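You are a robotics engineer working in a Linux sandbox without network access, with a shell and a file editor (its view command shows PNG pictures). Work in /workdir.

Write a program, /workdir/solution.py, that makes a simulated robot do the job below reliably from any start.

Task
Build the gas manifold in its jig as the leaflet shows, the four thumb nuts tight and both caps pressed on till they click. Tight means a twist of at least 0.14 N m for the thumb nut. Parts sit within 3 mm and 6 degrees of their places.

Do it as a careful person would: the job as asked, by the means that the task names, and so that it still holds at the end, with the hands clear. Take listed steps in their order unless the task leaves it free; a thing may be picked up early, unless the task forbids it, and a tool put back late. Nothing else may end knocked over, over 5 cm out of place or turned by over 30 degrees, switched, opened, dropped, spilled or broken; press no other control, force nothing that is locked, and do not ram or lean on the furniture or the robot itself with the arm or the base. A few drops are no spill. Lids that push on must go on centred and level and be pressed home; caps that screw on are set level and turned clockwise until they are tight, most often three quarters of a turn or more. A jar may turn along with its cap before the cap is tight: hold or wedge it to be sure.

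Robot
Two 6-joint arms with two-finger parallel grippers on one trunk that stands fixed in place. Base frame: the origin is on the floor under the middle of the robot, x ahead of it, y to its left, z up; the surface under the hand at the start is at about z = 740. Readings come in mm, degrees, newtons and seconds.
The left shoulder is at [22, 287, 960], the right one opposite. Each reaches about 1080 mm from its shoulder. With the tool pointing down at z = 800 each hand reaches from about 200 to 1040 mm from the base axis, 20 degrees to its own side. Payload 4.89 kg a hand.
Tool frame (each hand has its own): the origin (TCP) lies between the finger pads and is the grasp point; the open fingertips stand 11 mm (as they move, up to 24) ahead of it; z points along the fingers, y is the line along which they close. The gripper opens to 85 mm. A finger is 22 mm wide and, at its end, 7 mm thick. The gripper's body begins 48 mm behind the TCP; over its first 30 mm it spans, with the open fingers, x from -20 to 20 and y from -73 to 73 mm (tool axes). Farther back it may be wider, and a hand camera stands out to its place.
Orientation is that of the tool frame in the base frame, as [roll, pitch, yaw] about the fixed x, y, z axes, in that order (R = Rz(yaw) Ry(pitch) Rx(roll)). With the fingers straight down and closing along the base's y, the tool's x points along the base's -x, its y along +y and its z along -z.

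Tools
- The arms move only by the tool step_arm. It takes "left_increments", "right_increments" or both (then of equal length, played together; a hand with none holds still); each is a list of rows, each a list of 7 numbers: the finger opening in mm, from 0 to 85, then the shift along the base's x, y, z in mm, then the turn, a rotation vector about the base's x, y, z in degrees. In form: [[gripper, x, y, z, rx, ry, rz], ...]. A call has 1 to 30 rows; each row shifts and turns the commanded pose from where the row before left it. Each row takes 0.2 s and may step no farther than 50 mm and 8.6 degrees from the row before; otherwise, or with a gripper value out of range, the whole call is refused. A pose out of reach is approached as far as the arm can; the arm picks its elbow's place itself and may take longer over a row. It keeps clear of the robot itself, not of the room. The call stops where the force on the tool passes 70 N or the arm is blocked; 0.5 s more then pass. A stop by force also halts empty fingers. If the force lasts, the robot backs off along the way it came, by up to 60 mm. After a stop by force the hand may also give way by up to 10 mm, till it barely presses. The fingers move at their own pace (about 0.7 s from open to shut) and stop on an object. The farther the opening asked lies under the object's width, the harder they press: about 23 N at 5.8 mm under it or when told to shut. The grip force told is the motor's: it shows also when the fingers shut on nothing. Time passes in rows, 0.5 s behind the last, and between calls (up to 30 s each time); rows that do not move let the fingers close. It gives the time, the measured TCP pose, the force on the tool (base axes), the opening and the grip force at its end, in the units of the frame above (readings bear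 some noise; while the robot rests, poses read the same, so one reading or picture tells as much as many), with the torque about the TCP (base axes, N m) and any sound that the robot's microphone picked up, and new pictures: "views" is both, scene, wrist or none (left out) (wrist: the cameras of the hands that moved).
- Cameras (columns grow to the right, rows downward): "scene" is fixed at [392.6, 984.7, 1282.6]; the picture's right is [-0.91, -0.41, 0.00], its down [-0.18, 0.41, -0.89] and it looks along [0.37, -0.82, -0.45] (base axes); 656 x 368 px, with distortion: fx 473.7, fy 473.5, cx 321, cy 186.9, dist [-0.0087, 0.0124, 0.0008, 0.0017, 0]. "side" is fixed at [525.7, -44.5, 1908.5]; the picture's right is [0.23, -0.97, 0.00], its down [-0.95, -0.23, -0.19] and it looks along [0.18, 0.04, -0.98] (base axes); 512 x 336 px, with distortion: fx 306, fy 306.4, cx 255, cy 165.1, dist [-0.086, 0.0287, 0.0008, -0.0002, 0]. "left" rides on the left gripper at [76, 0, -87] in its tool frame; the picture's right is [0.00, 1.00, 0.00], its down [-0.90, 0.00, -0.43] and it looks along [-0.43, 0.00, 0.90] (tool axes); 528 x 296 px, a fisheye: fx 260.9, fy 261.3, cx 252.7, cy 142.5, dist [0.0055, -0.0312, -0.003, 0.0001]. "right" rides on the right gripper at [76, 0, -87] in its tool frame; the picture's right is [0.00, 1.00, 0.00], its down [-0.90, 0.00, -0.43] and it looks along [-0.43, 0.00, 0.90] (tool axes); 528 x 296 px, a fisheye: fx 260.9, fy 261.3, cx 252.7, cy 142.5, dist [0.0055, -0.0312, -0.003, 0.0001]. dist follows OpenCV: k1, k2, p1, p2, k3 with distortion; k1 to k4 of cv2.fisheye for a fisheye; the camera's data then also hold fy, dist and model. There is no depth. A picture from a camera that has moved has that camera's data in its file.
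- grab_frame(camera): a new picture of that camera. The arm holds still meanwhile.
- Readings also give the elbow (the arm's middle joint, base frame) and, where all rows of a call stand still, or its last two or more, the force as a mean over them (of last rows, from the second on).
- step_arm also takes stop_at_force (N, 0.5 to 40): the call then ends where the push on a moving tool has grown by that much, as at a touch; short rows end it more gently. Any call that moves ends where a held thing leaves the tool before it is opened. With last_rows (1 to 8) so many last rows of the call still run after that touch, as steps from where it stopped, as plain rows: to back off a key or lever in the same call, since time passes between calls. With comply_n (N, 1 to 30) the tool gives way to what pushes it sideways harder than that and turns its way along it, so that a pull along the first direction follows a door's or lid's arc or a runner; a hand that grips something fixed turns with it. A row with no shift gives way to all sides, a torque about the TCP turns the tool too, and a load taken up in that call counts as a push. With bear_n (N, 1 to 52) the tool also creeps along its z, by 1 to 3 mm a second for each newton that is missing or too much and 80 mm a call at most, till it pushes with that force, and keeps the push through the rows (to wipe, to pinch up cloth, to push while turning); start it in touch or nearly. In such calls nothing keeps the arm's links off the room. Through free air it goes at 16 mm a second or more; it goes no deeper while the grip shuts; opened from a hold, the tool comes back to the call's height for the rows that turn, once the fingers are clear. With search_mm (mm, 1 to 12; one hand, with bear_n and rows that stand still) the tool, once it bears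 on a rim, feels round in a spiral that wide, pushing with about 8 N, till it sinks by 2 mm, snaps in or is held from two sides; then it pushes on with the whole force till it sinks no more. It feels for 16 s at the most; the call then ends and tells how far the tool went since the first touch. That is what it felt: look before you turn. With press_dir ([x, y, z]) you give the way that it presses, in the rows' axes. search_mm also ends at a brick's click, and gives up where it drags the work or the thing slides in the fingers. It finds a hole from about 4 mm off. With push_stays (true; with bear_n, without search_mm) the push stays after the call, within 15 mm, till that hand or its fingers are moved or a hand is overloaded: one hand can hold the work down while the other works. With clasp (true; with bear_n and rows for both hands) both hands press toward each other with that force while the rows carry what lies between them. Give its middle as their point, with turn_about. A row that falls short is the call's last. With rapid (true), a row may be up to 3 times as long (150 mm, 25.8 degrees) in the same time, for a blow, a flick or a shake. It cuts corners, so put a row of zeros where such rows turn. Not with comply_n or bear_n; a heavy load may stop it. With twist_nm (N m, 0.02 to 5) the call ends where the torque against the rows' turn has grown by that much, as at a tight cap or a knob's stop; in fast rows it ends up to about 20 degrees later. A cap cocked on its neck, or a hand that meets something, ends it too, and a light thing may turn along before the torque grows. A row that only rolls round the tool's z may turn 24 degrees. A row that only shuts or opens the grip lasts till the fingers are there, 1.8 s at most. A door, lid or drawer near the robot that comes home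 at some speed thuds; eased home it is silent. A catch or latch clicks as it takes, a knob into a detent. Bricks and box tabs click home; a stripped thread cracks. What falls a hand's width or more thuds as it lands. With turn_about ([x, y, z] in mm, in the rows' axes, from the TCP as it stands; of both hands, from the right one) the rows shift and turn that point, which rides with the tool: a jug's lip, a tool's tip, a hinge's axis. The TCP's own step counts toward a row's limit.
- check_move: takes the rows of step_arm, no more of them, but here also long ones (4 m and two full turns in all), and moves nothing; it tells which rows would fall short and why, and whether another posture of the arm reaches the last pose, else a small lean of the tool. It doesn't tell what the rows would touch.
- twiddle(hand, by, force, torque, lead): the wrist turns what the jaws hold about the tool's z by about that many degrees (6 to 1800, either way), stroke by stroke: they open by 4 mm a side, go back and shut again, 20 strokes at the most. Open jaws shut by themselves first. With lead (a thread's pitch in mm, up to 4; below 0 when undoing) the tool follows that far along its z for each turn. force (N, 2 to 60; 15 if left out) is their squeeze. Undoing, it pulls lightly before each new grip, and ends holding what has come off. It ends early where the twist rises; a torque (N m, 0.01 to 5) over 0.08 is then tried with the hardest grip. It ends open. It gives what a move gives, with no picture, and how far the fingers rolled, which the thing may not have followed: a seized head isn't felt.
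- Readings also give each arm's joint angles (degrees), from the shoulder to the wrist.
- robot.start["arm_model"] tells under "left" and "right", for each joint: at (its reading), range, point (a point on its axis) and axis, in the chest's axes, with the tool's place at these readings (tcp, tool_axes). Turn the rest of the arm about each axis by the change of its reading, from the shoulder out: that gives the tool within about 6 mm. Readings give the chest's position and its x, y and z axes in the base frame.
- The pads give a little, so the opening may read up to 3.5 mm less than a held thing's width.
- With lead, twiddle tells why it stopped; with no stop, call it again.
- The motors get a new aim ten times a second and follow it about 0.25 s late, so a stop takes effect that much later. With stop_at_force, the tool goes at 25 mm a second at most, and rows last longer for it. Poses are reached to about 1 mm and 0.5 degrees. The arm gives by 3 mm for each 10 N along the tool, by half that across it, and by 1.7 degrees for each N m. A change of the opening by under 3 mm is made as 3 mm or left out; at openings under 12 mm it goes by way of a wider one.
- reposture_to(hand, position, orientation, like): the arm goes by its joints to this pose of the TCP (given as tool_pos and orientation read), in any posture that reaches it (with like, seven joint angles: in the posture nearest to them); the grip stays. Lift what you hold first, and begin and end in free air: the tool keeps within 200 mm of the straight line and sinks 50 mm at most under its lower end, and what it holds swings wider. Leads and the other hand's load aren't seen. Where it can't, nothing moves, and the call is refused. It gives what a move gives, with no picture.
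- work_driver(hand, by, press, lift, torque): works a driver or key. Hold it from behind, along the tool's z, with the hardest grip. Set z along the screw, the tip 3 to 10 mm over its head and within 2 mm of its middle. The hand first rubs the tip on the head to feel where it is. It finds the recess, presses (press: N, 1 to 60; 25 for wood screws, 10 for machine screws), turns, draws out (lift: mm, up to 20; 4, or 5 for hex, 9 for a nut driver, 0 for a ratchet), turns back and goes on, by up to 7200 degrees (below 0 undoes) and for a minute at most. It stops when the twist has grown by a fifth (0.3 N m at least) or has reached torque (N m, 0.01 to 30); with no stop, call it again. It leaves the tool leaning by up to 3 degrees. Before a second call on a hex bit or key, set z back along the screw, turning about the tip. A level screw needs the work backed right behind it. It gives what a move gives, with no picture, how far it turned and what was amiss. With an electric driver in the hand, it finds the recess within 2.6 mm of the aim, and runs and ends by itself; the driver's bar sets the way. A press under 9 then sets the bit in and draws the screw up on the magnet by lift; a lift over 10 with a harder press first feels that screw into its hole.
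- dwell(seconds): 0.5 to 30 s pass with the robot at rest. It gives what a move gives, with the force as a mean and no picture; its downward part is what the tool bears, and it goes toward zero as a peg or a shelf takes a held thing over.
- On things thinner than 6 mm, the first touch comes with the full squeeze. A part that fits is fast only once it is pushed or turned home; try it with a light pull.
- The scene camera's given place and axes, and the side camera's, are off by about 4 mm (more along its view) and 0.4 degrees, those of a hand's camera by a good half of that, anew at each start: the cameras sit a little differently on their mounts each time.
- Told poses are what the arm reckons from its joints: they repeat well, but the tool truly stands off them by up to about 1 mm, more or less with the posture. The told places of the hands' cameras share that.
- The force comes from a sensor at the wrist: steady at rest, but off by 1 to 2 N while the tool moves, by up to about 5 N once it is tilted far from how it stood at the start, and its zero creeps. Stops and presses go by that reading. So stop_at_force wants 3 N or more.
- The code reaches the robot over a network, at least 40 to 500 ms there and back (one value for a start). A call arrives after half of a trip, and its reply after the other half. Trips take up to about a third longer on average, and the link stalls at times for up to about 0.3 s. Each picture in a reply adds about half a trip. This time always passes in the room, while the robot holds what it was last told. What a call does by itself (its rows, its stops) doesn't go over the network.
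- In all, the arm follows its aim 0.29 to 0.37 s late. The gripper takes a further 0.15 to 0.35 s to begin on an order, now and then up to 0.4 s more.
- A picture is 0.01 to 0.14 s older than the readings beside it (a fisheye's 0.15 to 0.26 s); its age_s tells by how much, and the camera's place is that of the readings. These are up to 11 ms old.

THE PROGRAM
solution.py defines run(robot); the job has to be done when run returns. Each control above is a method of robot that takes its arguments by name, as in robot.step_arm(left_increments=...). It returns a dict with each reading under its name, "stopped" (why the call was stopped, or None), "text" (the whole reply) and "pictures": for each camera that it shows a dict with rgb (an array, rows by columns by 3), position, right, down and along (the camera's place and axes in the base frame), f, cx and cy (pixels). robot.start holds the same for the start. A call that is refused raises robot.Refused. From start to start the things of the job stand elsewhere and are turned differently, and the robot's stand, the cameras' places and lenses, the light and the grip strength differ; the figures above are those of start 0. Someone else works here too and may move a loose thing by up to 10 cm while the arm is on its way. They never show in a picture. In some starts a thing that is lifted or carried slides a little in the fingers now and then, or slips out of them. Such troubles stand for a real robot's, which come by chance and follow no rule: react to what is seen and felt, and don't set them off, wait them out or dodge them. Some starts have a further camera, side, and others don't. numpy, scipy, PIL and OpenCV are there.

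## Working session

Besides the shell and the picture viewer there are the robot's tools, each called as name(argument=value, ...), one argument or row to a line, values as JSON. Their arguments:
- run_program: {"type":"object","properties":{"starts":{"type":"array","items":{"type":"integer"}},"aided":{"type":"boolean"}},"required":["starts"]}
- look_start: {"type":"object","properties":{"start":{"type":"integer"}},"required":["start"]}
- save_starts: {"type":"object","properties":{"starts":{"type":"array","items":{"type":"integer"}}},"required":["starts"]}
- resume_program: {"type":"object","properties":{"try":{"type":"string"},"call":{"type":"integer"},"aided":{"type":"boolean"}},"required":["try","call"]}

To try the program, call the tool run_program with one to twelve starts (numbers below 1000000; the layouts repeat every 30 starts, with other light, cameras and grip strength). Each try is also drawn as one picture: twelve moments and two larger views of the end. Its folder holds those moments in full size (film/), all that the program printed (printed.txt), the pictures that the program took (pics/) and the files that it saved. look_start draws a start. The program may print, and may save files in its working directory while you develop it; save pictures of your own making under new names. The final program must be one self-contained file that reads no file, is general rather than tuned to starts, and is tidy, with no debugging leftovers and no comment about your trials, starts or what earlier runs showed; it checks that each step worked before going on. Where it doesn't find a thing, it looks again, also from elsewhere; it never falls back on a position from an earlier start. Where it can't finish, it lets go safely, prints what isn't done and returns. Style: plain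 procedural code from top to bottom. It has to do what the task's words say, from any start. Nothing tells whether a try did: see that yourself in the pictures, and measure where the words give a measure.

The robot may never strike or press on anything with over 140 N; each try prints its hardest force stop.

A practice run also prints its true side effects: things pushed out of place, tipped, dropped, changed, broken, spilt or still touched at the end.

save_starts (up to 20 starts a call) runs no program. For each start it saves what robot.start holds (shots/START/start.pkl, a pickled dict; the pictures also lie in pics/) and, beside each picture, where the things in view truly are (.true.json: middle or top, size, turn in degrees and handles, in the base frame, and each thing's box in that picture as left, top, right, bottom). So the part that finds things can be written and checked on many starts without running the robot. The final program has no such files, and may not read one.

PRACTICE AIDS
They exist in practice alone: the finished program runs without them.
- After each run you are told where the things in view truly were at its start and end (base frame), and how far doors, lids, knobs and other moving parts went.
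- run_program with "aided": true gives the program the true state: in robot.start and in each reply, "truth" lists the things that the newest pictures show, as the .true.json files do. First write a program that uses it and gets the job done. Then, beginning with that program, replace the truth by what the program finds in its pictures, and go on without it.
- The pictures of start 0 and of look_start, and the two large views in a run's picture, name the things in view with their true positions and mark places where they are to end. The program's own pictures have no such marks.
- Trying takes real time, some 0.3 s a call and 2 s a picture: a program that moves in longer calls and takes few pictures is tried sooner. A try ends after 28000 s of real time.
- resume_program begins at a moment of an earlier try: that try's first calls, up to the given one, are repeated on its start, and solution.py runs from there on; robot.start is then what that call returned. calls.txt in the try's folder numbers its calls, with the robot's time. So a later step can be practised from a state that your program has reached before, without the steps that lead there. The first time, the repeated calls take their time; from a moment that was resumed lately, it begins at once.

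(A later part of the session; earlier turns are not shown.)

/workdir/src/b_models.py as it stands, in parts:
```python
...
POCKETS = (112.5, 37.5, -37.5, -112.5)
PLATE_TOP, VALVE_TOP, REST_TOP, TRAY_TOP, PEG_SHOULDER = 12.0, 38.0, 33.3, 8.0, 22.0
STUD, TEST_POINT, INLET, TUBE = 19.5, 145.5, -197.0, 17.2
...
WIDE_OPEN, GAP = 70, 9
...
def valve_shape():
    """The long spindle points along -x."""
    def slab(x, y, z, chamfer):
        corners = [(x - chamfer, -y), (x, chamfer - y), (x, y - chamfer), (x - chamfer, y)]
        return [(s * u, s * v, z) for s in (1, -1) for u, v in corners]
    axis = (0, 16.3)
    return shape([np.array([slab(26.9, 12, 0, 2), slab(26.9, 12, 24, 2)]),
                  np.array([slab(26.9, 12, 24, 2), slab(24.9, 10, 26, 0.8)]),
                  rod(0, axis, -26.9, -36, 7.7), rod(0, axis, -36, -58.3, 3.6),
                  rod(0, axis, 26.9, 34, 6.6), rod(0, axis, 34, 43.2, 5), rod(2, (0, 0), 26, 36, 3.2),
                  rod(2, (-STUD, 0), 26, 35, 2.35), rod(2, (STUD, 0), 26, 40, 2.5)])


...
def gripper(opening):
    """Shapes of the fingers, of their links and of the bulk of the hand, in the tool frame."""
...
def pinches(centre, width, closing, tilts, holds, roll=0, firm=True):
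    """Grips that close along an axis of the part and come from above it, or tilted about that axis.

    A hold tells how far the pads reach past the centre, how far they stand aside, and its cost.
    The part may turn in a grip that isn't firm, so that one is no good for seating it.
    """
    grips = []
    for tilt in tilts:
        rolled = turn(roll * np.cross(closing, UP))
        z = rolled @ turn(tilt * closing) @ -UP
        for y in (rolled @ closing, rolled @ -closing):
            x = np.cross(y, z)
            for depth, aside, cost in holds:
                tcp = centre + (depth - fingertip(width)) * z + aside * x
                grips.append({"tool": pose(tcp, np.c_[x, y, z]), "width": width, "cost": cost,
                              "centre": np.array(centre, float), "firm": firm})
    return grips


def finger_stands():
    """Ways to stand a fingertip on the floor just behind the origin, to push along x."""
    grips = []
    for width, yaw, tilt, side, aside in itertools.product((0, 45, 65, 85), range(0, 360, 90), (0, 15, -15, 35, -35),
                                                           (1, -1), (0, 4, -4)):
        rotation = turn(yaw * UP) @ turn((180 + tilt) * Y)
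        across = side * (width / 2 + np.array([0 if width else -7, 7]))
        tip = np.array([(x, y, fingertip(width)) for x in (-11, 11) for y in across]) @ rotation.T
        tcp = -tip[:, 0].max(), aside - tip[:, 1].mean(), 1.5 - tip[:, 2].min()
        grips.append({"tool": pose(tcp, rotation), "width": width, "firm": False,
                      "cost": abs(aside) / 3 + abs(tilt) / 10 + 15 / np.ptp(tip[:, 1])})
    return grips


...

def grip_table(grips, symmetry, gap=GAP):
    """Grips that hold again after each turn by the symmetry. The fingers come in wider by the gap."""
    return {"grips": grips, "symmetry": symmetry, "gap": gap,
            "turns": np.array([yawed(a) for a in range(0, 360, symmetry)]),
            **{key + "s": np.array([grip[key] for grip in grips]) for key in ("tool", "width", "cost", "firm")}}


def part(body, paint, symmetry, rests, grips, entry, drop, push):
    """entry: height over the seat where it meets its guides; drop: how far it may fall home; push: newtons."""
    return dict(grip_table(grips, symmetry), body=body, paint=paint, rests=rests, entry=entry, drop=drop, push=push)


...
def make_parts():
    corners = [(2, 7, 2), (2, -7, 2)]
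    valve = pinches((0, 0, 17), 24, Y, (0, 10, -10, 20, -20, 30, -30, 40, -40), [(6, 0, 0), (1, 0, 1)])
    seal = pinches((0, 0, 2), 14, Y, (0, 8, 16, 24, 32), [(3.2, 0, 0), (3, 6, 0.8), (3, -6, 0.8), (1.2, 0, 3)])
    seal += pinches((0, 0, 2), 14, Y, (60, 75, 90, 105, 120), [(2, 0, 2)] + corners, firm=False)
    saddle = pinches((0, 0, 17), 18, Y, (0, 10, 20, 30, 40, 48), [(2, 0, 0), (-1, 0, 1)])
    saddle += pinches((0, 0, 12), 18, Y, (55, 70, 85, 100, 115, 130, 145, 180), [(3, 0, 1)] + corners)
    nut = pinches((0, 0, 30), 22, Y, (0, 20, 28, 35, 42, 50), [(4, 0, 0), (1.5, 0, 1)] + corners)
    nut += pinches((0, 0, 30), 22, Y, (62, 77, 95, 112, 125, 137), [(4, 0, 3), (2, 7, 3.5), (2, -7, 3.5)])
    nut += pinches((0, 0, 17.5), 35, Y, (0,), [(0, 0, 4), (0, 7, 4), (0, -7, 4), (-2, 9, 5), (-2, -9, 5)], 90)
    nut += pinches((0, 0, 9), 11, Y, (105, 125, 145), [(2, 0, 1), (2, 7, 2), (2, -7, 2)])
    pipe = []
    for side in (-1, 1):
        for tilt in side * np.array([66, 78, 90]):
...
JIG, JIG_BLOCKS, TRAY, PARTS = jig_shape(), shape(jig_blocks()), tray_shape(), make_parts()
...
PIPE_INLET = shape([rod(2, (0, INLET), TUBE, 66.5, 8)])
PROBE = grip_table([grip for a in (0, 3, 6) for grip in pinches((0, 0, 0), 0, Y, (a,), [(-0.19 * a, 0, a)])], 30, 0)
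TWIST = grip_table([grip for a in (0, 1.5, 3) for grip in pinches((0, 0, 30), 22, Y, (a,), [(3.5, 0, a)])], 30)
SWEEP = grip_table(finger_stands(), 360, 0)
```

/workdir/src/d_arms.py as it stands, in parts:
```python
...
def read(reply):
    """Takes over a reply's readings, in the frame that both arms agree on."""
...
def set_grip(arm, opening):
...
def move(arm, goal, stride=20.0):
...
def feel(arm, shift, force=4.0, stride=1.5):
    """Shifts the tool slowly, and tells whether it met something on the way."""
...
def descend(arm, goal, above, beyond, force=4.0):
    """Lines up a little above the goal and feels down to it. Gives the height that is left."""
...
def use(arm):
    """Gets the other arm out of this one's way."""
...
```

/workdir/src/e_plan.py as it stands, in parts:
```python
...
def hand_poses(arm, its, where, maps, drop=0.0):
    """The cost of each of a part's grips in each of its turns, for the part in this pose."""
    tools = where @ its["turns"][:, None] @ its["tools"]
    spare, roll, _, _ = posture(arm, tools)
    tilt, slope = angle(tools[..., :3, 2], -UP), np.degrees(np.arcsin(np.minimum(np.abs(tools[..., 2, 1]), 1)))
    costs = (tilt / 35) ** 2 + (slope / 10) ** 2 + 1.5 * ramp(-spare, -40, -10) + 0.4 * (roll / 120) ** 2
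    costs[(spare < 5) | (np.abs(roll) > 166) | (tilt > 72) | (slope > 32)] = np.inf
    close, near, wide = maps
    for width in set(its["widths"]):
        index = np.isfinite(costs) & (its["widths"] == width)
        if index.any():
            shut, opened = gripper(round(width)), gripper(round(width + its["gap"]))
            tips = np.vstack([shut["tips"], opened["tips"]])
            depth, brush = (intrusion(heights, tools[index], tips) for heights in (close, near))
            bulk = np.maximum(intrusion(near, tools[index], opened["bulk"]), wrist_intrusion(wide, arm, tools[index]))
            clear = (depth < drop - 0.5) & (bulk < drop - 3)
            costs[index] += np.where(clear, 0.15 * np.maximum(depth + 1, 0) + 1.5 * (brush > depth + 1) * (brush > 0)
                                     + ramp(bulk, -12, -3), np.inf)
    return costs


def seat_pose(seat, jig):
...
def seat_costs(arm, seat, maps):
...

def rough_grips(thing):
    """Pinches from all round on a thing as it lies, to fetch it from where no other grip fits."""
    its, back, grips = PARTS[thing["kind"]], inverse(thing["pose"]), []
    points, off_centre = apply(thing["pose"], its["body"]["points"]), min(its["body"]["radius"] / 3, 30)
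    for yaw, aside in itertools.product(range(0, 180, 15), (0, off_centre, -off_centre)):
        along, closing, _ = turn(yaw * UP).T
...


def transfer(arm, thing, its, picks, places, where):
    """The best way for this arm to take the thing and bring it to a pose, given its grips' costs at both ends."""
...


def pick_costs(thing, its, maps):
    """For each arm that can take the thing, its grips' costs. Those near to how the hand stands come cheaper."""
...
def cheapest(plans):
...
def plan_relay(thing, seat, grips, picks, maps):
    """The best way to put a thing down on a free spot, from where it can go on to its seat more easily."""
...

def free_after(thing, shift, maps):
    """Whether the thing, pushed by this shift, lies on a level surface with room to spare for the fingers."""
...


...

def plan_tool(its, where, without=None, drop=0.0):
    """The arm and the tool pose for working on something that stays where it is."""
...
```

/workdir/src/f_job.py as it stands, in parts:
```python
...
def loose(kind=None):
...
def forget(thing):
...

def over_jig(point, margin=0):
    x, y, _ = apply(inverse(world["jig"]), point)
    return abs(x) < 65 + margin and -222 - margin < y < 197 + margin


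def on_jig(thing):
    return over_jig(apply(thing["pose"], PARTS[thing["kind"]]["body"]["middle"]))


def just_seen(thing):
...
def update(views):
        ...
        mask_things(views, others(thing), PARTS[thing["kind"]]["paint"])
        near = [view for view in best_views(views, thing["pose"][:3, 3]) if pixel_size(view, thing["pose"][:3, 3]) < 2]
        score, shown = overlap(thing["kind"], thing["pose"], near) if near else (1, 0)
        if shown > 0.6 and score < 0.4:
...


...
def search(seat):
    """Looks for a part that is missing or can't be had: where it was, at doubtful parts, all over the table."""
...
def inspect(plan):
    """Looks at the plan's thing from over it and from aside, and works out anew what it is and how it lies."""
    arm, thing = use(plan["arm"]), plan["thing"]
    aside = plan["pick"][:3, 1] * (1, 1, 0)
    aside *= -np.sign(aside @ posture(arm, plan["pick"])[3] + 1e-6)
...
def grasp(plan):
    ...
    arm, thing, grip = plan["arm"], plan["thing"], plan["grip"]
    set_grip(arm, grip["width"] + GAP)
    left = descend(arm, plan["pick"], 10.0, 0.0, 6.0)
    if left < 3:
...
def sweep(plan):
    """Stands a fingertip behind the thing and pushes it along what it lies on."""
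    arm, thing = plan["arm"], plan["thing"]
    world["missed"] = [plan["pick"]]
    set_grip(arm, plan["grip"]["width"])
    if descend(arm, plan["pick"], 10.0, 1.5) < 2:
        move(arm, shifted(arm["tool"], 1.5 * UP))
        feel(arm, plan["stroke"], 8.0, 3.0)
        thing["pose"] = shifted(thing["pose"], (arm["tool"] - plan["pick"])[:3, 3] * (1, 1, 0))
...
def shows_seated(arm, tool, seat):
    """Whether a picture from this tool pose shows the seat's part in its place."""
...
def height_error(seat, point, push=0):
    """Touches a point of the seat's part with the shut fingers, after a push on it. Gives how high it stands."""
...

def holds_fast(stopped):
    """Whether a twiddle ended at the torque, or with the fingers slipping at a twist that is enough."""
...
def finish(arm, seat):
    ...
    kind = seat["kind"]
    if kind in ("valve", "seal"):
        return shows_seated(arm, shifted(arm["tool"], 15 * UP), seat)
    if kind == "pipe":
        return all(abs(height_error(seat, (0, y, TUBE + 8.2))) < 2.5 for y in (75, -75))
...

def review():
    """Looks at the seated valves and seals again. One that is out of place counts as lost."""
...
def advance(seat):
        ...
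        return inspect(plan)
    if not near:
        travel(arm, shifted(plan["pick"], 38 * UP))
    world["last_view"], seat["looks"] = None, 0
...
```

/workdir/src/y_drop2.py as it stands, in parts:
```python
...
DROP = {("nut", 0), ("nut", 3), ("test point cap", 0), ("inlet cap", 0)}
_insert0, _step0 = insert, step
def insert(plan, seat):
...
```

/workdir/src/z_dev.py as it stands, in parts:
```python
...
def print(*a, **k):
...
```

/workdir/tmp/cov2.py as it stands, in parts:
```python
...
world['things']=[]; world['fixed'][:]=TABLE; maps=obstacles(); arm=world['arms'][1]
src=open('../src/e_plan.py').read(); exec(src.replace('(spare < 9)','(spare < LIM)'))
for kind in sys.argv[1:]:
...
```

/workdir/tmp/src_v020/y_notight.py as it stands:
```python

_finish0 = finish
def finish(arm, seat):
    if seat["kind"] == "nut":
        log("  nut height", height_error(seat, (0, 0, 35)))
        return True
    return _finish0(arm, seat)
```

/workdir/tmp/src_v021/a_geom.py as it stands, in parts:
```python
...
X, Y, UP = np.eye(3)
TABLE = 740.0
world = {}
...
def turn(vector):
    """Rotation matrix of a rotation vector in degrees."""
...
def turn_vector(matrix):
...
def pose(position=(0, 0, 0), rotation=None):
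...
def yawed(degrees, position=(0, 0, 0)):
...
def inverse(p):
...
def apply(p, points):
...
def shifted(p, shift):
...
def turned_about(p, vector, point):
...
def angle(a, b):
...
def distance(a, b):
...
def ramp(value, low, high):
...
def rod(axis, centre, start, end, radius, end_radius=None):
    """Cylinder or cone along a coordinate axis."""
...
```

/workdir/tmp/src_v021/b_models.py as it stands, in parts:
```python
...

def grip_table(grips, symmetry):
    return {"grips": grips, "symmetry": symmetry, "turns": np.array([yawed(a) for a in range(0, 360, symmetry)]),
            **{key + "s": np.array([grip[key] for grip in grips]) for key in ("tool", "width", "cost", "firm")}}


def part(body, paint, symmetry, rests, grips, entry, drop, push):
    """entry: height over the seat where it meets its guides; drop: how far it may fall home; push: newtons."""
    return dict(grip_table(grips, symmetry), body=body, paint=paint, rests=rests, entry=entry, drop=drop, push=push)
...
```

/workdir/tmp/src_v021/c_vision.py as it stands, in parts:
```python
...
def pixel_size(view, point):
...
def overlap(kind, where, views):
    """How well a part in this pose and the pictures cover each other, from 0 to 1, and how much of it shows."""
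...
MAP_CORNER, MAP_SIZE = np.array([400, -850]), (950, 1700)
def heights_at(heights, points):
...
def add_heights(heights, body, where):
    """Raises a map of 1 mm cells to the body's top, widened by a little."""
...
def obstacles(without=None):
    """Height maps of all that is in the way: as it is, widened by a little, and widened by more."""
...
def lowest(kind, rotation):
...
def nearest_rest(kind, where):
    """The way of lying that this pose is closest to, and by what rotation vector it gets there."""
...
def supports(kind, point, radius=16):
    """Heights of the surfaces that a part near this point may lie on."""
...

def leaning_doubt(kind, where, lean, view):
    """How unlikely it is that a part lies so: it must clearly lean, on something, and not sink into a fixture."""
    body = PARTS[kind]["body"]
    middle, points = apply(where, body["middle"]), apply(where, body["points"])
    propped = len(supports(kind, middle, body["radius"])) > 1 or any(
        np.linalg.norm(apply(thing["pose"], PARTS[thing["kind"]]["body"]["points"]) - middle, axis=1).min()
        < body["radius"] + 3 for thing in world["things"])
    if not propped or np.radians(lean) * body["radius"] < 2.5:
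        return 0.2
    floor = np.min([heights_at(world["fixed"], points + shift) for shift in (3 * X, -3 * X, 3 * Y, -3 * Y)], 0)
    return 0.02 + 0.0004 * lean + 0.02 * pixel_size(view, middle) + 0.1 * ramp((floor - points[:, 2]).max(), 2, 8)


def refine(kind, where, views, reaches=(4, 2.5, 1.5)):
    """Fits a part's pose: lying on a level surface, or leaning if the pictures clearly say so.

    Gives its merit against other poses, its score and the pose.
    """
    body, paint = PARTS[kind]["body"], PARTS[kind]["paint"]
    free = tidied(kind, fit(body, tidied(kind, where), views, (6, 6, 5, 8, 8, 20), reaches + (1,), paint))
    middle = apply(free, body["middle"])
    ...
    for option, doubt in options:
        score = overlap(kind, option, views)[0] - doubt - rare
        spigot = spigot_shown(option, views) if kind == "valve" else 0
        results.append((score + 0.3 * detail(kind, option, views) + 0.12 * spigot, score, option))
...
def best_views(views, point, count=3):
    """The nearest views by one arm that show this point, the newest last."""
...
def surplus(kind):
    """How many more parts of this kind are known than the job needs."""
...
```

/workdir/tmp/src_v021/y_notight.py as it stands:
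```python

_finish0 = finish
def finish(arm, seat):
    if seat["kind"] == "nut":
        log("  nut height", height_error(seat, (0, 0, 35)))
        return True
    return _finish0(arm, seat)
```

```bash
cd /workdir; python - <<'EOF'
def sub(path, old, new, count=1):
    s=open(path).read(); assert old in s, (path, old); open(path,'w').write(s.replace(old,new,count))
B,C,D,E,F='src/b_models.py','src/c_vision.py','src/d_arms.py','src/e_plan.py','src/f_job.py'
sub(B,'''                grips.append({"tool": pose(tcp, np.c_[x, y, z]), "width": width, "cost": cost,
                              "centre": np.array(centre, float), "firm": firm})''','''                grips.append({"tool": pose(tcp, np.c_[x, y, z]), "width": width, "opening": width + GAP * (width > 0),
                              "cost": cost, "centre": np.array(centre, float), "firm": firm})''')
sub(B,'''"width": width, "firm": False,
''','''"width": width, "opening": width, "firm": False,
''')
s=open(B).read(); a=s.index('def grip_table('); b=s.index('def part(')
s=s[:a]+'''def grip_table(grips, symmetry):
    """Grips that hold again after each turn by the symmetry."""
    table = {key + "s": np.array([grip[key] for grip in grips]) for key in ("tool", "width", "opening", "cost", "firm")}
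    return dict(table, grips=grips, symmetry=symmetry, turns=np.array([yawed(a) for a in range(0, 360, symmetry)]))


'''+s[b:]
s=s.replace('], 30, 0)\n','], 30)\n').replace('finger_stands(), 360, 0)','finger_stands(), 360)')
s=s.replace('''    seal = pinches((0, 0, 2), 14, Y, (0, 8, 16, 24, 32), [(3.2, 0, 0), (3, 6, 0.8), (3, -6, 0.8), (1.2, 0, 3)])
''','''    seal = pinches((0, 0, 2), 14, Y, (0, 8, 16, 24, 32), [(3.2, 0, 0), (3, 6, 0.8), (3, -6, 0.8), (1.2, 0, 3)])
    seal += pinches((0, 0, 2), 14, Y, (0,), [(1.2, 6, 4), (1.2, -6, 4)])
''')
open(B,'w').write(s)

sub(E,'''    for width in set(its["widths"]):
        index = np.isfinite(costs) & (its["widths"] == width)
        if index.any():
            shut, opened = gripper(round(width)), gripper(round(width + its["gap"]))
''','''    for width, opening in set(zip(its["widths"], its["openings"])):
        index = np.isfinite(costs) & (its["widths"] == width) & (its["openings"] == opening)
        if index.any():
            shut, opened = gripper(round(width)), gripper(round(opening))
''')
s=open(E).read(); a=s.index('def rough_grips('); b=s.index('def transfer(')
s=s[:a]+'''def rough_grips(thing, maps):
    """The best of many pinches from all round on a thing as it lies, to fetch it from where no other grip fits."""
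    its, back, grips = PARTS[thing["kind"]], inverse(thing["pose"]), []
    points, off_centre = apply(thing["pose"], its["body"]["points"]), np.clip(its["body"]["radius"] / 3, 9, 30)
    for yaw, aside in itertools.product(range(0, 180, 15), off_centre * np.array([0, 0.6, -0.6, 1, -1])):
        along, closing, _ = turn(yaw * UP).T
        centre = apply(thing["pose"], its["grips"][0]["centre"]) + aside * along
        across = (points - centre)[np.abs((points - centre) @ along) < 12] @ closing
        if len(across) < 10 or np.ptp(across) > 62:
            continue
        middle, width = centre + (across.min() + across.max()) / 2 * closing, round(np.ptp(across))
        for tilt in np.radians(np.arange(-48, 49, 12)):
            deepest = (centre[2] - points[:, 2].min() - 0.9 - 11 * abs(np.sin(tilt))) / np.cos(tilt)
            holds = [(depth, 0, width / 6 - depth / 4 + 4 * abs(aside) / off_centre)
                     for depth in {min(deepest, 8), min(deepest, 2)} if depth > 0]
            grips += [dict(grip, tool=back @ grip["tool"], centre=apply(back, middle), opening=width + gap,
                           cost=grip["cost"] + GAP - gap)
                      for grip in pinches(middle, width, closing, np.degrees([tilt]), holds, firm=False)
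                      for gap in (GAP, 5)]
    table = grip_table(grips, 360)
    costs = np.min([hand_poses(arm, table, thing["pose"], maps)[0] for arm in world["arms"]], 0) + table["costs"]
    return grip_table([grips[index] for index in np.argsort(costs)[:300]], 360)


'''+s[b:]
a=s.index('def free_after('); b=s.index('def plan_tool(')
s=s[:a]+'''def cost_after_push(thing, shift, maps):
    """What it costs to take the thing once it is pushed by this shift. It must lie on a level surface by then."""
    kind, its = thing["kind"], PARTS[thing["kind"]]
    righting = nearest_rest(kind, thing["pose"])[1]
    end = shifted(turned_about(thing["pose"], righting, apply(thing["pose"], its["body"]["middle"])), shift)
    under = heights_at(maps[1], apply(end, its["body"]["points"]))
    fall = end[2, 3] + lowest(kind, end[:3, :3]) - under.max()
    if np.ptp(under) > 1 or not pick_costs({"pose": shifted(end, -fall * UP)}, its, (maps[1], maps[1], maps[2])):
        return np.inf
    return np.linalg.norm(shift) / 20 + 4 * (fall > 5)


def plan_sweep(thing, maps):
    """The best way to push a thing with a fingertip from where it can't be gripped to where it can."""
    body, with_it, plans = PARTS[thing["kind"]]["body"], obstacles(), []
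    points, middle = apply(thing["pose"], body["points"]), apply(thing["pose"], body["middle"])
    floor = min(supports(thing["kind"], middle), key=lambda z: abs(z - points[:, 2].min()))
    core, ground = (points + middle) / 2, np.where(maps[0] > floor + 30, maps[0], world["fixed"])
    for yaw in range(0, 360, 30):
        start = pose((*middle[:2], floor), world["jig"][:3, :3] @ turn(yaw * UP))
        way = start[:3, 0]
        start = shifted(start, (((points - middle) @ way).min() - 3) * way)
        for arm, costs in pick_costs({"pose": start}, SWEEP, with_it):
            costs, onward = costs[0] + SWEEP["costs"], np.inf
            for length in range(6, 130, 6):
                costs += hand_poses(arm, SWEEP, shifted(start, length * way), maps)[0] / 10
                if np.isinf(costs).all() or (heights_at(ground, core + (length - 3) * way) > core[:, 2] + 1).any():
                    break
                earlier, onward = onward, cost_after_push(thing, (length - 3) * way, maps)
                if length > 15 and np.isfinite(onward):
                    grip = SWEEP["grips"][costs.argmin()]
                    plans.append({"cost": costs.min() + onward + 2 * np.isinf(earlier), "arm": arm, "thing": thing,
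                                  "grip": grip, "pick": start @ grip["tool"], "stroke": length * way})
                    if np.isfinite(earlier):
                        break
    return cheapest(plans)


def in_the_way(thing, seat):
    """Whether a loose thing takes up room that the seat's part needs."""
    heights = np.full(MAP_SIZE, TABLE, np.float32)
    add_heights(heights, PARTS[thing["kind"]]["body"], thing["pose"])
    points = apply(seat_pose(seat, world["jig"]), PARTS[seat["kind"]]["body"]["points"])
    return (heights_at(cv2.dilate(heights, np.ones((7, 7), np.uint8)), points) > points[:, 2] - 3).any()


def plan_for(seat):
    """The best next move towards filling the seat: straight there, else by way of the table, else a push."""
    its, goal, options = PARTS[seat["kind"]], seat_pose(seat, world["jig"]), []
    for thing in [thing for thing in loose(seat["kind"]) if in_the_way(thing, seat)] or loose(seat["kind"]):
        maps = obstacles(thing)
        picks = pick_costs(thing, its, maps)
        direct = cheapest([transfer(arm, thing, its, costs, seat_costs(arm, seat, maps), goal) for arm, costs in picks])
        rank = not on_jig(thing), not just_seen(thing), direct["cost"] if direct else np.inf
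        options.append((rank, thing, picks, maps, direct))
    options.sort(key=lambda option: option[0])
    easy = [option for option in options if option[0][2] < 9]
    for (_, _, cost), thing, picks, maps, direct in options:
        misses = sum(distance(tool[:2, 3], thing["pose"][:2, 3]) < 35 for tool in world["missed"])
        plan = plan_sweep(thing, maps) if misses > 2 else None
        if not plan and cost < 9:
            plan = direct
        if not plan and picks and (on_jig(thing) or not easy):
            relay = plan_relay(thing, seat, its, picks, maps)
            plan = cheapest([plan for plan in (direct, relay and dict(relay, cost=relay["cost"] + 3)) if plan])
        if plan:
            return plan
    for _, thing, _, maps, _ in options:
        grips = rough_grips(thing, maps)
        picks = pick_costs(thing, grips, maps)
        plan = picks and plan_relay(thing, seat, grips, picks, maps) or plan_sweep(thing, maps)
        if plan:
            return plan
    return None


'''+s[b:]
open(E,'w').write(s)

s=open(C).read(); a=s.index('def leaning_doubt('); b=s.index('def refine(')
s=s[:a]+'''def leaning_doubt(kind, where, lean, view):
    """How unlikely it is that a part lies so: it must clearly lean, and on something."""
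    body = PARTS[kind]["body"]
    middle = apply(where, body["middle"])
    propped = len(supports(kind, middle, body["radius"])) > 1 or any(
        np.linalg.norm(apply(thing["pose"], PARTS[thing["kind"]]["body"]["points"]) - middle, axis=1).min()
        < body["radius"] + 3 for thing in world["things"])
    if not propped or np.radians(lean) * body["radius"] < 2.5:
        return 0.2
    return 0.02 + 0.0004 * lean + 0.02 * pixel_size(view, middle)


def sunk(kind, where):
    """From 0 to 1: how clearly a part in this pose would reach into the table or a fixture."""
    points = apply(where, PARTS[kind]["body"]["points"])
    floor = np.min([heights_at(world["fixed"], points + shift) for shift in (3 * X, -3 * X, 3 * Y, -3 * Y)], 0)
    return ramp((floor - points[:, 2]).max(), 2, 8)


'''+s[b:]
s=s.replace('''        score = overlap(kind, option, views)[0] - doubt - rare
''','''        score = overlap(kind, option, views)[0] - doubt - rare - 0.1 * sunk(kind, option)
''')
open(C,'w').write(s)

sub(F,'''        near = [view for view in best_views(views, thing["pose"][:3, 3]) if pixel_size(view, thing["pose"][:3, 3]) < 2]
''','''        point = thing["pose"][:3, 3]
        near = [view for view in best_views(views, point) if angle(view["pose"][:3, 3] - point, UP) < 50]
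''')
sub(F,'''    return over_jig(apply(thing["pose"], PARTS[thing["kind"]]["body"]["middle"]))
''','''    return over_jig(apply(thing["pose"], PARTS[thing["kind"]]["body"]["skin"]), -2)
''')
sub(F,'''def over_jig(point, margin=0):
    x, y, _ = apply(inverse(world["jig"]), point)
    return abs(x) < 65 + margin and -222 - margin < y < 197 + margin
''','''def over_jig(points, margin):
    x, y, _ = apply(inverse(world["jig"]), points).T
    return bool(np.any((np.abs(x) < 65 + margin) & (np.abs(y + 12.5) < 209 + margin)))
''')
sub(F,'''    set_grip(arm, grip["width"] + GAP)
    left =''','''    set_grip(arm, grip["opening"])
    left =''')
sub(F,'''        set_grip(arm, grip["width"] + GAP)
        raise''','''        set_grip(arm, grip["opening"])
        raise''')
sub(F,'''    set_grip(arm, plan["grip"]["width"])
    if descend(arm, plan["pick"], 10.0, 1.5) < 2:
        move(arm, shifted(arm["tool"], 1.5 * UP))
        feel(''','''    set_grip(arm, plan["grip"]["opening"])
    left = descend(arm, plan["pick"], 10.0, 6.0)
    if left < -5:
        move(arm, plan["pick"])
    if left < 1.5:
        feel(''')
sub(F,'''    if kind in ("valve", "seal"):
        return shows_seated(arm, shifted(arm["tool"], 15 * UP), seat)
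''','''    if kind in ("valve", "seal"):
        return shows_seated(arm, shifted(arm["tool"], 15 * UP), seat) and stands_level(seat)
''')
sub(F,'''def holds_fast(''','''def stands_level(seat):
    """Whether a valve's spigot stands at its right height."""
    return seat["kind"] != "valve" or abs(height_error(seat, SPIGOT_TOP * UP)) < 2.5


def holds_fast(''')
sub(B,'PLATE_TOP, VALVE_TOP, REST_TOP, TRAY_TOP, PEG_SHOULDER = 12.0, 38.0, 33.3, 8.0, 22.0','PLATE_TOP, VALVE_TOP, REST_TOP, TRAY_TOP, PEG_SHOULDER, SPIGOT_TOP = 12.0, 38.0, 33.3, 8.0, 22.0, 36.0')
sub(B,'rod(2, (0, 0), 26, 36, 3.2)','rod(2, (0, 0), 26, SPIGOT_TOP, 3.2)')
s=open(F).read(); a=s.index('def review('); b=s.index('    if not near:\n')
s=s[:a]+'''def still_seated(seat):
    """Whether one of two pictures shows the seat's part in its place, and it stands level."""
    return any(shows_seated(*plan_tool(PROBE, seat_pose(seat, world["jig"]) @ pose(point)), seat)
               for point in ((0, 0, 50), (-30, 0, 65))) and stands_level(seat)


def review():
    """Checks the seated valves and seals again. One that is out of place counts as lost, with what it bears."""
    world["upset"] = False
    for seat in world["seats"]:
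        if seat["done"] and not still_seated(seat):
            print(f"the {seat['kind']} at {seat['place'][1]:.0f} mm is out of place")
            for other in world["seats"]:
                if other["done"] and other["place"][1] == seat["place"][1] and other["place"][2] >= seat["place"][2]:
                    other["done"] = False
                    forget(other["thing"])


def advance(seat):
    """Makes one move towards filling the seat. A part that has gone missing is looked for first."""
    missing = surplus(seat["kind"]) < 0
    if world["upset"] and seat["kind"] in ("valve", "seal", "pipe") and not missing and not any(map(on_jig, loose())):
        return review()
    plan = None if missing and seat["searches"] < 2 and seat["looks"] < 3 else plan_for(seat)
    if not plan:
        return search(seat)
    if not missing:
        world["lost"], seat["searches"] = None, 0
    arm, thing = use(plan["arm"]), plan["thing"]
    near = distance(plan["pick"][:2, 3], arm["tool"][:2, 3]) < 25 and \\
        np.linalg.norm(turn_vector(plan["pick"][:3, :3] @ arm["tool"][:3, :3].T)) < 25
    if not just_seen(thing) or seat["looks"] < (5 if world["last_view"]["arm"] is not arm else 0 if near else 3):
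        seat["looks"] += 1
        return inspect(plan)
'''+s[b:]
s=s.replace('''    arm, thing = use(plan["arm"]), plan["thing"]
    aside''','''    arm, thing = plan["arm"], plan["thing"]
    aside''')
open(F,'w').write(s)
EOF
./build.sh; cd tmp; export OMP_NUM_THREADS=1; (N=4 timeout 500 python rt.py seal j 0 1 2 3 4 5 6 7 > r1.log 2>&1 &); N=3 timeout 500 python rt.py g j 0 1 2 3 > r2.log 2>&1; sleep 20; cat r1.log r2.log
```

```text
1958 solution.py
1 rest 1 [831. -77.] [ -25. -139.] x [ 0. -0.] z [ 1.  -0.2] ok S(w45,[84. -0.]) R0(15,60) D(0,0) cpu 8
2 rest 1 [799. 151.] [ -6. 139.] x [-0. -0.] z [-0.8 -0.7] ok S(w45,[66. -0.]) R0(30,15) D(0,0) cpu 8
5 rest 1 [785.  19.] [ -20. -143.] x [-0. -0.] z [-0.3 -0.9] ok S(w65,[-42.   0.]) R0(58,2) D(0,0) cpu 10
6 rest 0 [762. 191.] [-43. 129.] x [0.6 0.8] z [ 0. -0.] FAIL KeyError('seal')  cpu 2
7 rest 0 [774. -77.] [ -31. -139.] x [-0.8 -0.6] z [-0.  0.] ok S(w65,[-30.  -0.]) D(0,0) cpu 8
0 rest 1 [829. 112.] [24. -0.] x [-0.  0.] z [-0.4  0.9] FAIL KeyError('test point cap')  cpu 1
1 rest 2 [ 892. -114.] [  36. -176.] x [ 0.5 -0.9] z [-0. -0.] ok rR2(0,0) R1(45,45) R0(33,35) D(0,0) cpu 21
2 rest 0 [788.  11.] [-18.  -1.] x [0.2 1. ] z [ 0. -0.] FAIL KeyError('test point cap')  cpu 1
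2 rest 2 [859. -18.] [ 53. -31.] x [-0.4  0.9] z [0. 0.] ok rR2(0,0) R1(45,45) R0(22,46) D(0,0) cpu 22
2 rest 2 [756. -39.] [-50. -52.] x [-0.7  0.7] z [0. 0.] ok rR2(0,0) R1(45,45) R0(22,46) D(0,0) cpu 27
3 rest 1 [782. 194.] [-22.  82.] x [-0. -0.] z [-0.2 -1. ] FAIL KeyError('test point cap')  cpu 1
3 rest 2 [856. 181.] [51. 69.] x [0.2 1. ] z [ 0. -0.] ok rR2(12,12) R1(45,45) R0(33,57) D(0,0) cpu 15
test point cap j {0: '11/12', 1: '10/12', 2: '12/12'}
```

```bash
cd /workdir; sleep 100; cat tmp/r1.log; python - <<'EOF'
s=open('src/y_drop2.py').read()
a=s.index('SPOTS ='); b=s.index('_insert0')
s=s[:a]+'''SPOTS = {("seal", 1): [(-6, 140), (30, -237), (-20, -140)], ("nut", 1): [(48, 75), (-48, 0)]}
DROP = {("nut", 0), ("nut", 3), ("test point cap", 0), ("inlet cap", 0)}
'''+s[b:]
open('src/y_drop2.py','w').write(s)
EOF
./build.sh src/y_notight.py src/y_drop2.py; cd tmp; export OMP_NUM_THREADS=1; timeout 200 python kt.py 3 10 2>&1 | tail -20; (nohup sh -c 'python st.py $(seq 0 29) 35 58 > st_a.log 2>&1; python kt.py $(seq 0 29) > kt.log 2>&1; for k in valve saddle nut i; do for z in j t; do N=2 python rt.py $k $z 0 1 2 3; done; done > rt.log 2>&1' >/dev/null 2>&1 &)
```

```text
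1 rest 1 [831. -77.] [ -25. -139.] x [ 0. -0.] z [ 1.  -0.2] ok S(w45,[84. -0.]) R0(15,60) D(0,0) cpu 8
2 rest 1 [799. 151.] [ -6. 139.] x [-0. -0.] z [-0.8 -0.7] ok S(w45,[66. -0.]) R0(30,15) D(0,0) cpu 8
5 rest 1 [785.  19.] [ -20. -143.] x [-0. -0.] z [-0.3 -0.9] ok S(w65,[-42.   0.]) R0(58,2) D(0,0) cpu 10
6 rest 0 [762. 191.] [-43. 129.] x [0.6 0.8] z [ 0. -0.] FAIL KeyError('seal')  cpu 2
7 rest 0 [774. -77.] [ -31. -139.] x [-0.8 -0.6] z [-0.  0.] ok S(w65,[-30.  -0.]) D(0,0) cpu 8
seal j {0: '31/32', 1: '32/32'}
1997 solution.py
3 [805. 112.]
  {'inspect': 19, 'grasp': 19} sim 871 cpu 11 spare 12.6 roll 155
10 [855. 112.]
     direct pipe [1004.  125.  773.] 5.0 l t26 y-88 -> [855. 112. 773.] l t26 y-92
     direct nut [ 755. -124.  749.] 6.3 r t16 y19 -> [875.  74. 785.] r t62 y30
     relay nut [1057. -131.  749.] 14.8 r t46 y21 -> [722. -71. 745.] r t12 y60
  {'inspect': 20, 'grasp': 20} sim 900 cpu 15 spare 4.0 roll 134
```

run_program(
  starts=[4,12,19,27],
  aided=true,
)

```text
start 4: the program ran to its end; ended at 1564 s after 894 calls; force stops 0; side effects: none; picture: runs/026_start4/film.png
truly, at the start (base frame, mm): manifold pipe middle [930.0, 99.0, 773.0], turned -90.0 degrees; stud valve middle [748.0, 535.0, 760.0], turned 132.0 degrees; spigot seal middle [814.0, -165.0, 764.0], turned -90.0 degrees; pipe saddle middle [990.0, -76.0, 752.0], turned -1.0 degrees; stud valve middle [781.0, 380.0, 760.0], turned 92.0 degrees; spigot seal middle [814.0, -205.0, 764.0], turned -90.0 degrees; pipe saddle middle [727.0, -255.0, 752.0], turned -38.0 degrees; stud valve middle [709.0, 129.0, 760.0], turned 108.0 degrees; spigot seal middle [814.0, -245.0, 764.0], turned -90.0 degrees; pipe saddle middle [659.0, -170.0, 752.0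], turned -179.0 degrees; stud valve middle [770.0, 436.0, 760.0], turned -100.0 degrees; spigot seal middle [814.0, -285.0, 764.0], turned -90.0 degrees; pipe saddle middle [904.0, -231.0, 752.0], turned -3.0 degrees; thumb nut middle [667.0, -270.0, 749.0], turned 86.0 degrees; thumb nut middle [764.0, -348.0, 749.0], turned -80.0 degrees; thumb nut middle [937.0, -377.0, 749.0], turned -102.0 degrees
truly, at the end (base frame, mm): manifold pipe middle [805.0, 99.0, 807.0], turned -90.0 degrees; stud valve middle [798.0, 75.0, 772.0], turned -90.0 degrees; pipe saddle middle [805.0, 1.0, 790.0], turned 90.0 degrees; stud valve middle [798.0, 0.0, 772.0], turned -90.0 degrees; pipe saddle middle [805.0, 151.0, 790.0], turned -90.0 degrees; stud valve middle [798.0, 225.0, 772.0], turned -90.0 degrees; spigot seal middle [805.0, 149.0, 780.0], turned -61.0 degrees; pipe saddle middle [805.0, 224.0, 790.0], turned -89.0 degrees; stud valve middle [797.0, 150.0, 772.0], turned -90.0 degrees; pipe saddle middle [805.0, 75.0, 790.0], turned -89.0 degrees; thumb nut middle [825.0, 225.0, 802.0], turned -131.0 degrees; thumb nut middle [824.0, 150.0, 802.0], turned 131.0 degrees; thumb nut middle [825.0, 0.0, 802.0], turned -176.0 degrees; thumb nut middle [825.0, 75.0, 802.0], turned -162.0 degrees; inlet dust cap middle [804.0, -84.0, 836.0], turned 59.0 degrees; test point cap middle [805.0, 258.0, 813.0], turned 129.0 degrees
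438 (RuntimeError('injected'),)
1010 (RuntimeError('the nut slipped out of the fingers'),)
1120 (RuntimeError('injected'),)
1305 (RuntimeError('the nut slipped out of the fingers'),)
1402 (RuntimeError('the test point cap slipped out of the fingers'),)
1488 (RuntimeError('the inlet cap slipped out of the fingers'),)
1564 ('The manifold is built.',)
sim 1564 s, real 2086 s, cpu 85, pics 145

start 12: the program ran to its end; ended at 1774 s after 1014 calls; force stops 0; side effects: none; picture: runs/026_start12/film.png
truly, at the start (base frame, mm): manifold pipe middle [930.0, 132.0, 773.0], turned -90.0 degrees; stud valve middle [801.0, 432.0, 760.0], turned -112.0 degrees; spigot seal middle [814.0, -165.0, 764.0], turned -90.0 degrees; pipe saddle middle [683.0, -131.0, 752.0], turned 92.0 degrees; stud valve middle [695.0, 381.0, 760.0], turned 33.0 degrees; spigot seal middle [814.0, -205.0, 764.0], turned -90.0 degrees; pipe saddle middle [658.0, 118.0, 752.0], turned -116.0 degrees; stud valve middle [907.0, 502.0, 760.0], turned 88.0 degrees; spigot seal middle [814.0, -245.0, 764.0], turned -90.0 degrees; pipe saddle middle [738.0, -216.0, 752.0], turned 127.0 degrees; stud valve middle [686.0, 191.0, 760.0], turned 104.0 degrees; spigot seal middle [814.0, -285.0, 764.0], turned -90.0 degrees; pipe saddle middle [649.0, -267.0, 752.0], turned 146.0 degrees; thumb nut middle [979.0, 53.0, 749.0], turned 143.0 degrees; thumb nut middle [689.0, 17.0, 749.0], turned 137.0 degrees; thumb nut middle [652.0, -95.0, 749.0], turned -113.0 degrees
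truly, at the end (base frame, mm): manifold pipe middle [805.0, 98.0, 807.0], turned -90.0 degrees; stud valve middle [798.0, 225.0, 772.0], turned -90.0 degrees; spigot seal middle [806.0, 225.0, 780.0], turned -3.0 degrees; pipe saddle middle [805.0, 149.0, 790.0], turned 90.0 degrees; stud valve middle [797.0, 150.0, 772.0], turned -90.0 degrees; pipe saddle middle [805.0, 224.0, 790.0], turned -90.0 degrees; stud valve middle [798.0, 0.0, 772.0], turned -89.0 degrees; pipe saddle middle [805.0, 74.0, 790.0], turned 89.0 degrees; stud valve middle [797.0, 75.0, 772.0], turned -90.0 degrees; pipe saddle middle [805.0, 0.0, 790.0], turned 91.0 degrees; thumb nut middle [824.0, 74.0, 802.0], turned 131.0 degrees; thumb nut middle [824.0, 150.0, 802.0], turned 72.0 degrees; thumb nut middle [825.0, 225.0, 802.0], turned 25.0 degrees; thumb nut middle [825.0, 0.0, 802.0], turned -155.0 degrees; inlet dust cap middle [805.0, -85.0, 836.0], turned 45.0 degrees; test point cap middle [805.0, 257.0, 813.0], turned -152.0 degrees
407 (RuntimeError('injected'),)
998 (RuntimeError('the nut slipped out of the fingers'),)
1108 (RuntimeError('injected'),)
1347 (RuntimeError('the nut slipped out of the fingers'),)
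1524 (RuntimeError('the test point cap slipped out of the fingers'),)
1696 (RuntimeError('the inlet cap slipped out of the fingers'),)
1774 ('The manifold is built.',)
sim 1774 s, real 2433 s, cpu 122, pics 161

start 19: the program ran to its end; ended at 1620 s after 935 calls; force stops 0; side effects: none; picture: runs/026_start19/film.png
truly, at the start (base frame, mm): manifold pipe middle [967.0, 10.0, 773.0], turned 98.0 degrees; stud valve middle [688.0, 416.0, 760.0], turned 22.0 degrees; spigot seal middle [814.0, -165.0, 764.0], turned -90.0 degrees; pipe saddle middle [793.0, -388.0, 752.0], turned -23.0 degrees; stud valve middle [935.0, 319.0, 760.0], turned 76.0 degrees; spigot seal middle [814.0, -205.0, 764.0], turned -90.0 degrees; pipe saddle middle [761.0, -122.0, 752.0], turned 81.0 degrees; stud valve middle [671.0, 117.0, 760.0], turned -126.0 degrees; spigot seal middle [814.0, -245.0, 764.0], turned -90.0 degrees; pipe saddle middle [694.0, -339.0, 752.0], turned 1.0 degrees; stud valve middle [679.0, 246.0, 760.0], turned 147.0 degrees; spigot seal middle [814.0, -285.0, 764.0], turned -90.0 degrees; pipe saddle middle [976.0, -234.0, 752.0], turned -71.0 degrees; thumb nut middle [631.0, -189.0, 749.0], turned -170.0 degrees; thumb nut middle [679.0, 6.0, 749.0], turned 83.0 degrees; thumb nut middle [726.0, -262.0, 749.0], turned -153.0 degrees
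truly, at the end (base frame, mm): manifold pipe middle [805.0, 98.0, 807.0], turned -90.0 degrees; stud valve middle [798.0, 150.0, 772.0], turned -90.0 degrees; pipe saddle middle [805.0, 75.0, 790.0], turned -90.0 degrees; stud valve middle [797.0, 0.0, 772.0], turned -90.0 degrees; pipe saddle middle [805.0, 225.0, 790.0], turned 90.0 degrees; stud valve middle [798.0, 225.0, 772.0], turned -90.0 degrees; pipe saddle middle [805.0, -1.0, 790.0], turned 89.0 degrees; stud valve middle [797.0, 75.0, 772.0], turned -90.0 degrees; pipe saddle middle [805.0, 149.0, 790.0], turned -90.0 degrees; thumb nut middle [825.0, 225.0, 802.0], turned 41.0 degrees; thumb nut middle [824.0, 75.0, 802.0], turned 94.0 degrees; thumb nut middle [824.0, 0.0, 802.0], turned -154.0 degrees; thumb nut middle [825.0, 149.0, 802.0], turned 116.0 degrees; inlet dust cap middle [805.0, -85.0, 836.0], turned -6.0 degrees; test point cap middle [805.0, 257.0, 813.0], turned 24.0 degrees
405 (RuntimeError('injected'),)
1044 (RuntimeError('the nut slipped out of the fingers'),)
1160 (RuntimeError('injected'),)
1315 (RuntimeError('the nut slipped out of the fingers'),)
1419 (RuntimeError('the test point cap slipped out of the fingers'),)
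1537 (RuntimeError('the inlet cap slipped out of the fingers'),)
1620 ('The manifold is built.',)
sim 1620 s, real 2177 s, cpu 101, pics 150

start 27: the program ran to its end; ended at 1629 s after 970 calls; force stops 0; side effects: none; picture: runs/026_start27/film.png
truly, at the start (base frame, mm): manifold pipe middle [938.0, 91.0, 773.0], turned -90.0 degrees; stud valve middle [687.0, 397.0, 760.0], turned -73.0 degrees; spigot seal middle [814.0, -165.0, 764.0], turned -90.0 degrees; pipe saddle middle [1056.0, -106.0, 752.0], turned 57.0 degrees; stud valve middle [841.0, 414.0, 760.0], turned 162.0 degrees; spigot seal middle [814.0, -205.0, 764.0], turned -90.0 degrees; pipe saddle middle [698.0, -218.0, 752.0], turned -22.0 degrees; stud valve middle [725.0, 549.0, 760.0], turned 112.0 degrees; spigot seal middle [814.0, -245.0, 764.0], turned -90.0 degrees; pipe saddle middle [953.0, -178.0, 752.0], turned -171.0 degrees; stud valve middle [1018.0, 440.0, 760.0], turned -85.0 degrees; spigot seal middle [814.0, -285.0, 764.0], turned -90.0 degrees; pipe saddle middle [766.0, -385.0, 752.0], turned -3.0 degrees; thumb nut middle [912.0, -203.0, 757.0], turned -125.0 degrees; thumb nut middle [651.0, 22.0, 749.0], turned -165.0 degrees; thumb nut middle [701.0, -361.0, 749.0], turned -155.0 degrees
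truly, at the end (base frame, mm): manifold pipe middle [805.0, 99.0, 807.0], turned -90.0 degrees; stud valve middle [797.0, 224.0, 772.0], turned -90.0 degrees; pipe saddle middle [805.0, 1.0, 790.0], turned -90.0 degrees; stud valve middle [797.0, 150.0, 772.0], turned -90.0 degrees; pipe saddle middle [805.0, 224.0, 790.0], turned 90.0 degrees; stud valve middle [798.0, 0.0, 772.0], turned -90.0 degrees; spigot seal middle [804.0, 150.0, 780.0], turned -61.0 degrees; pipe saddle middle [805.0, 75.0, 790.0], turned 89.0 degrees; stud valve middle [798.0, 75.0, 772.0], turned -91.0 degrees; pipe saddle middle [805.0, 150.0, 790.0], turned 90.0 degrees; thumb nut middle [825.0, 0.0, 802.0], turned 108.0 degrees; thumb nut middle [824.0, 150.0, 802.0], turned 94.0 degrees; thumb nut middle [825.0, 75.0, 802.0], turned 26.0 degrees; thumb nut middle [824.0, 224.0, 802.0], turned 151.0 degrees; inlet dust cap middle [805.0, -84.0, 836.0], turned 109.0 degrees; test point cap middle [804.0, 258.0, 813.0], turned -163.0 degrees
401 (RuntimeError('injected'),)
1066 (RuntimeError('the nut slipped out of the fingers'),)
1173 (RuntimeError('injected'),)
1364 (RuntimeError('the nut slipped out of the fingers'),)
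1460 (RuntimeError('the test point cap slipped out of the fingers'),)
1549 (RuntimeError('the inlet cap slipped out of the fingers'),)
1629 ('The manifold is built.',)
sim 1629 s, real 2206 s, cpu 97, pics 155
```

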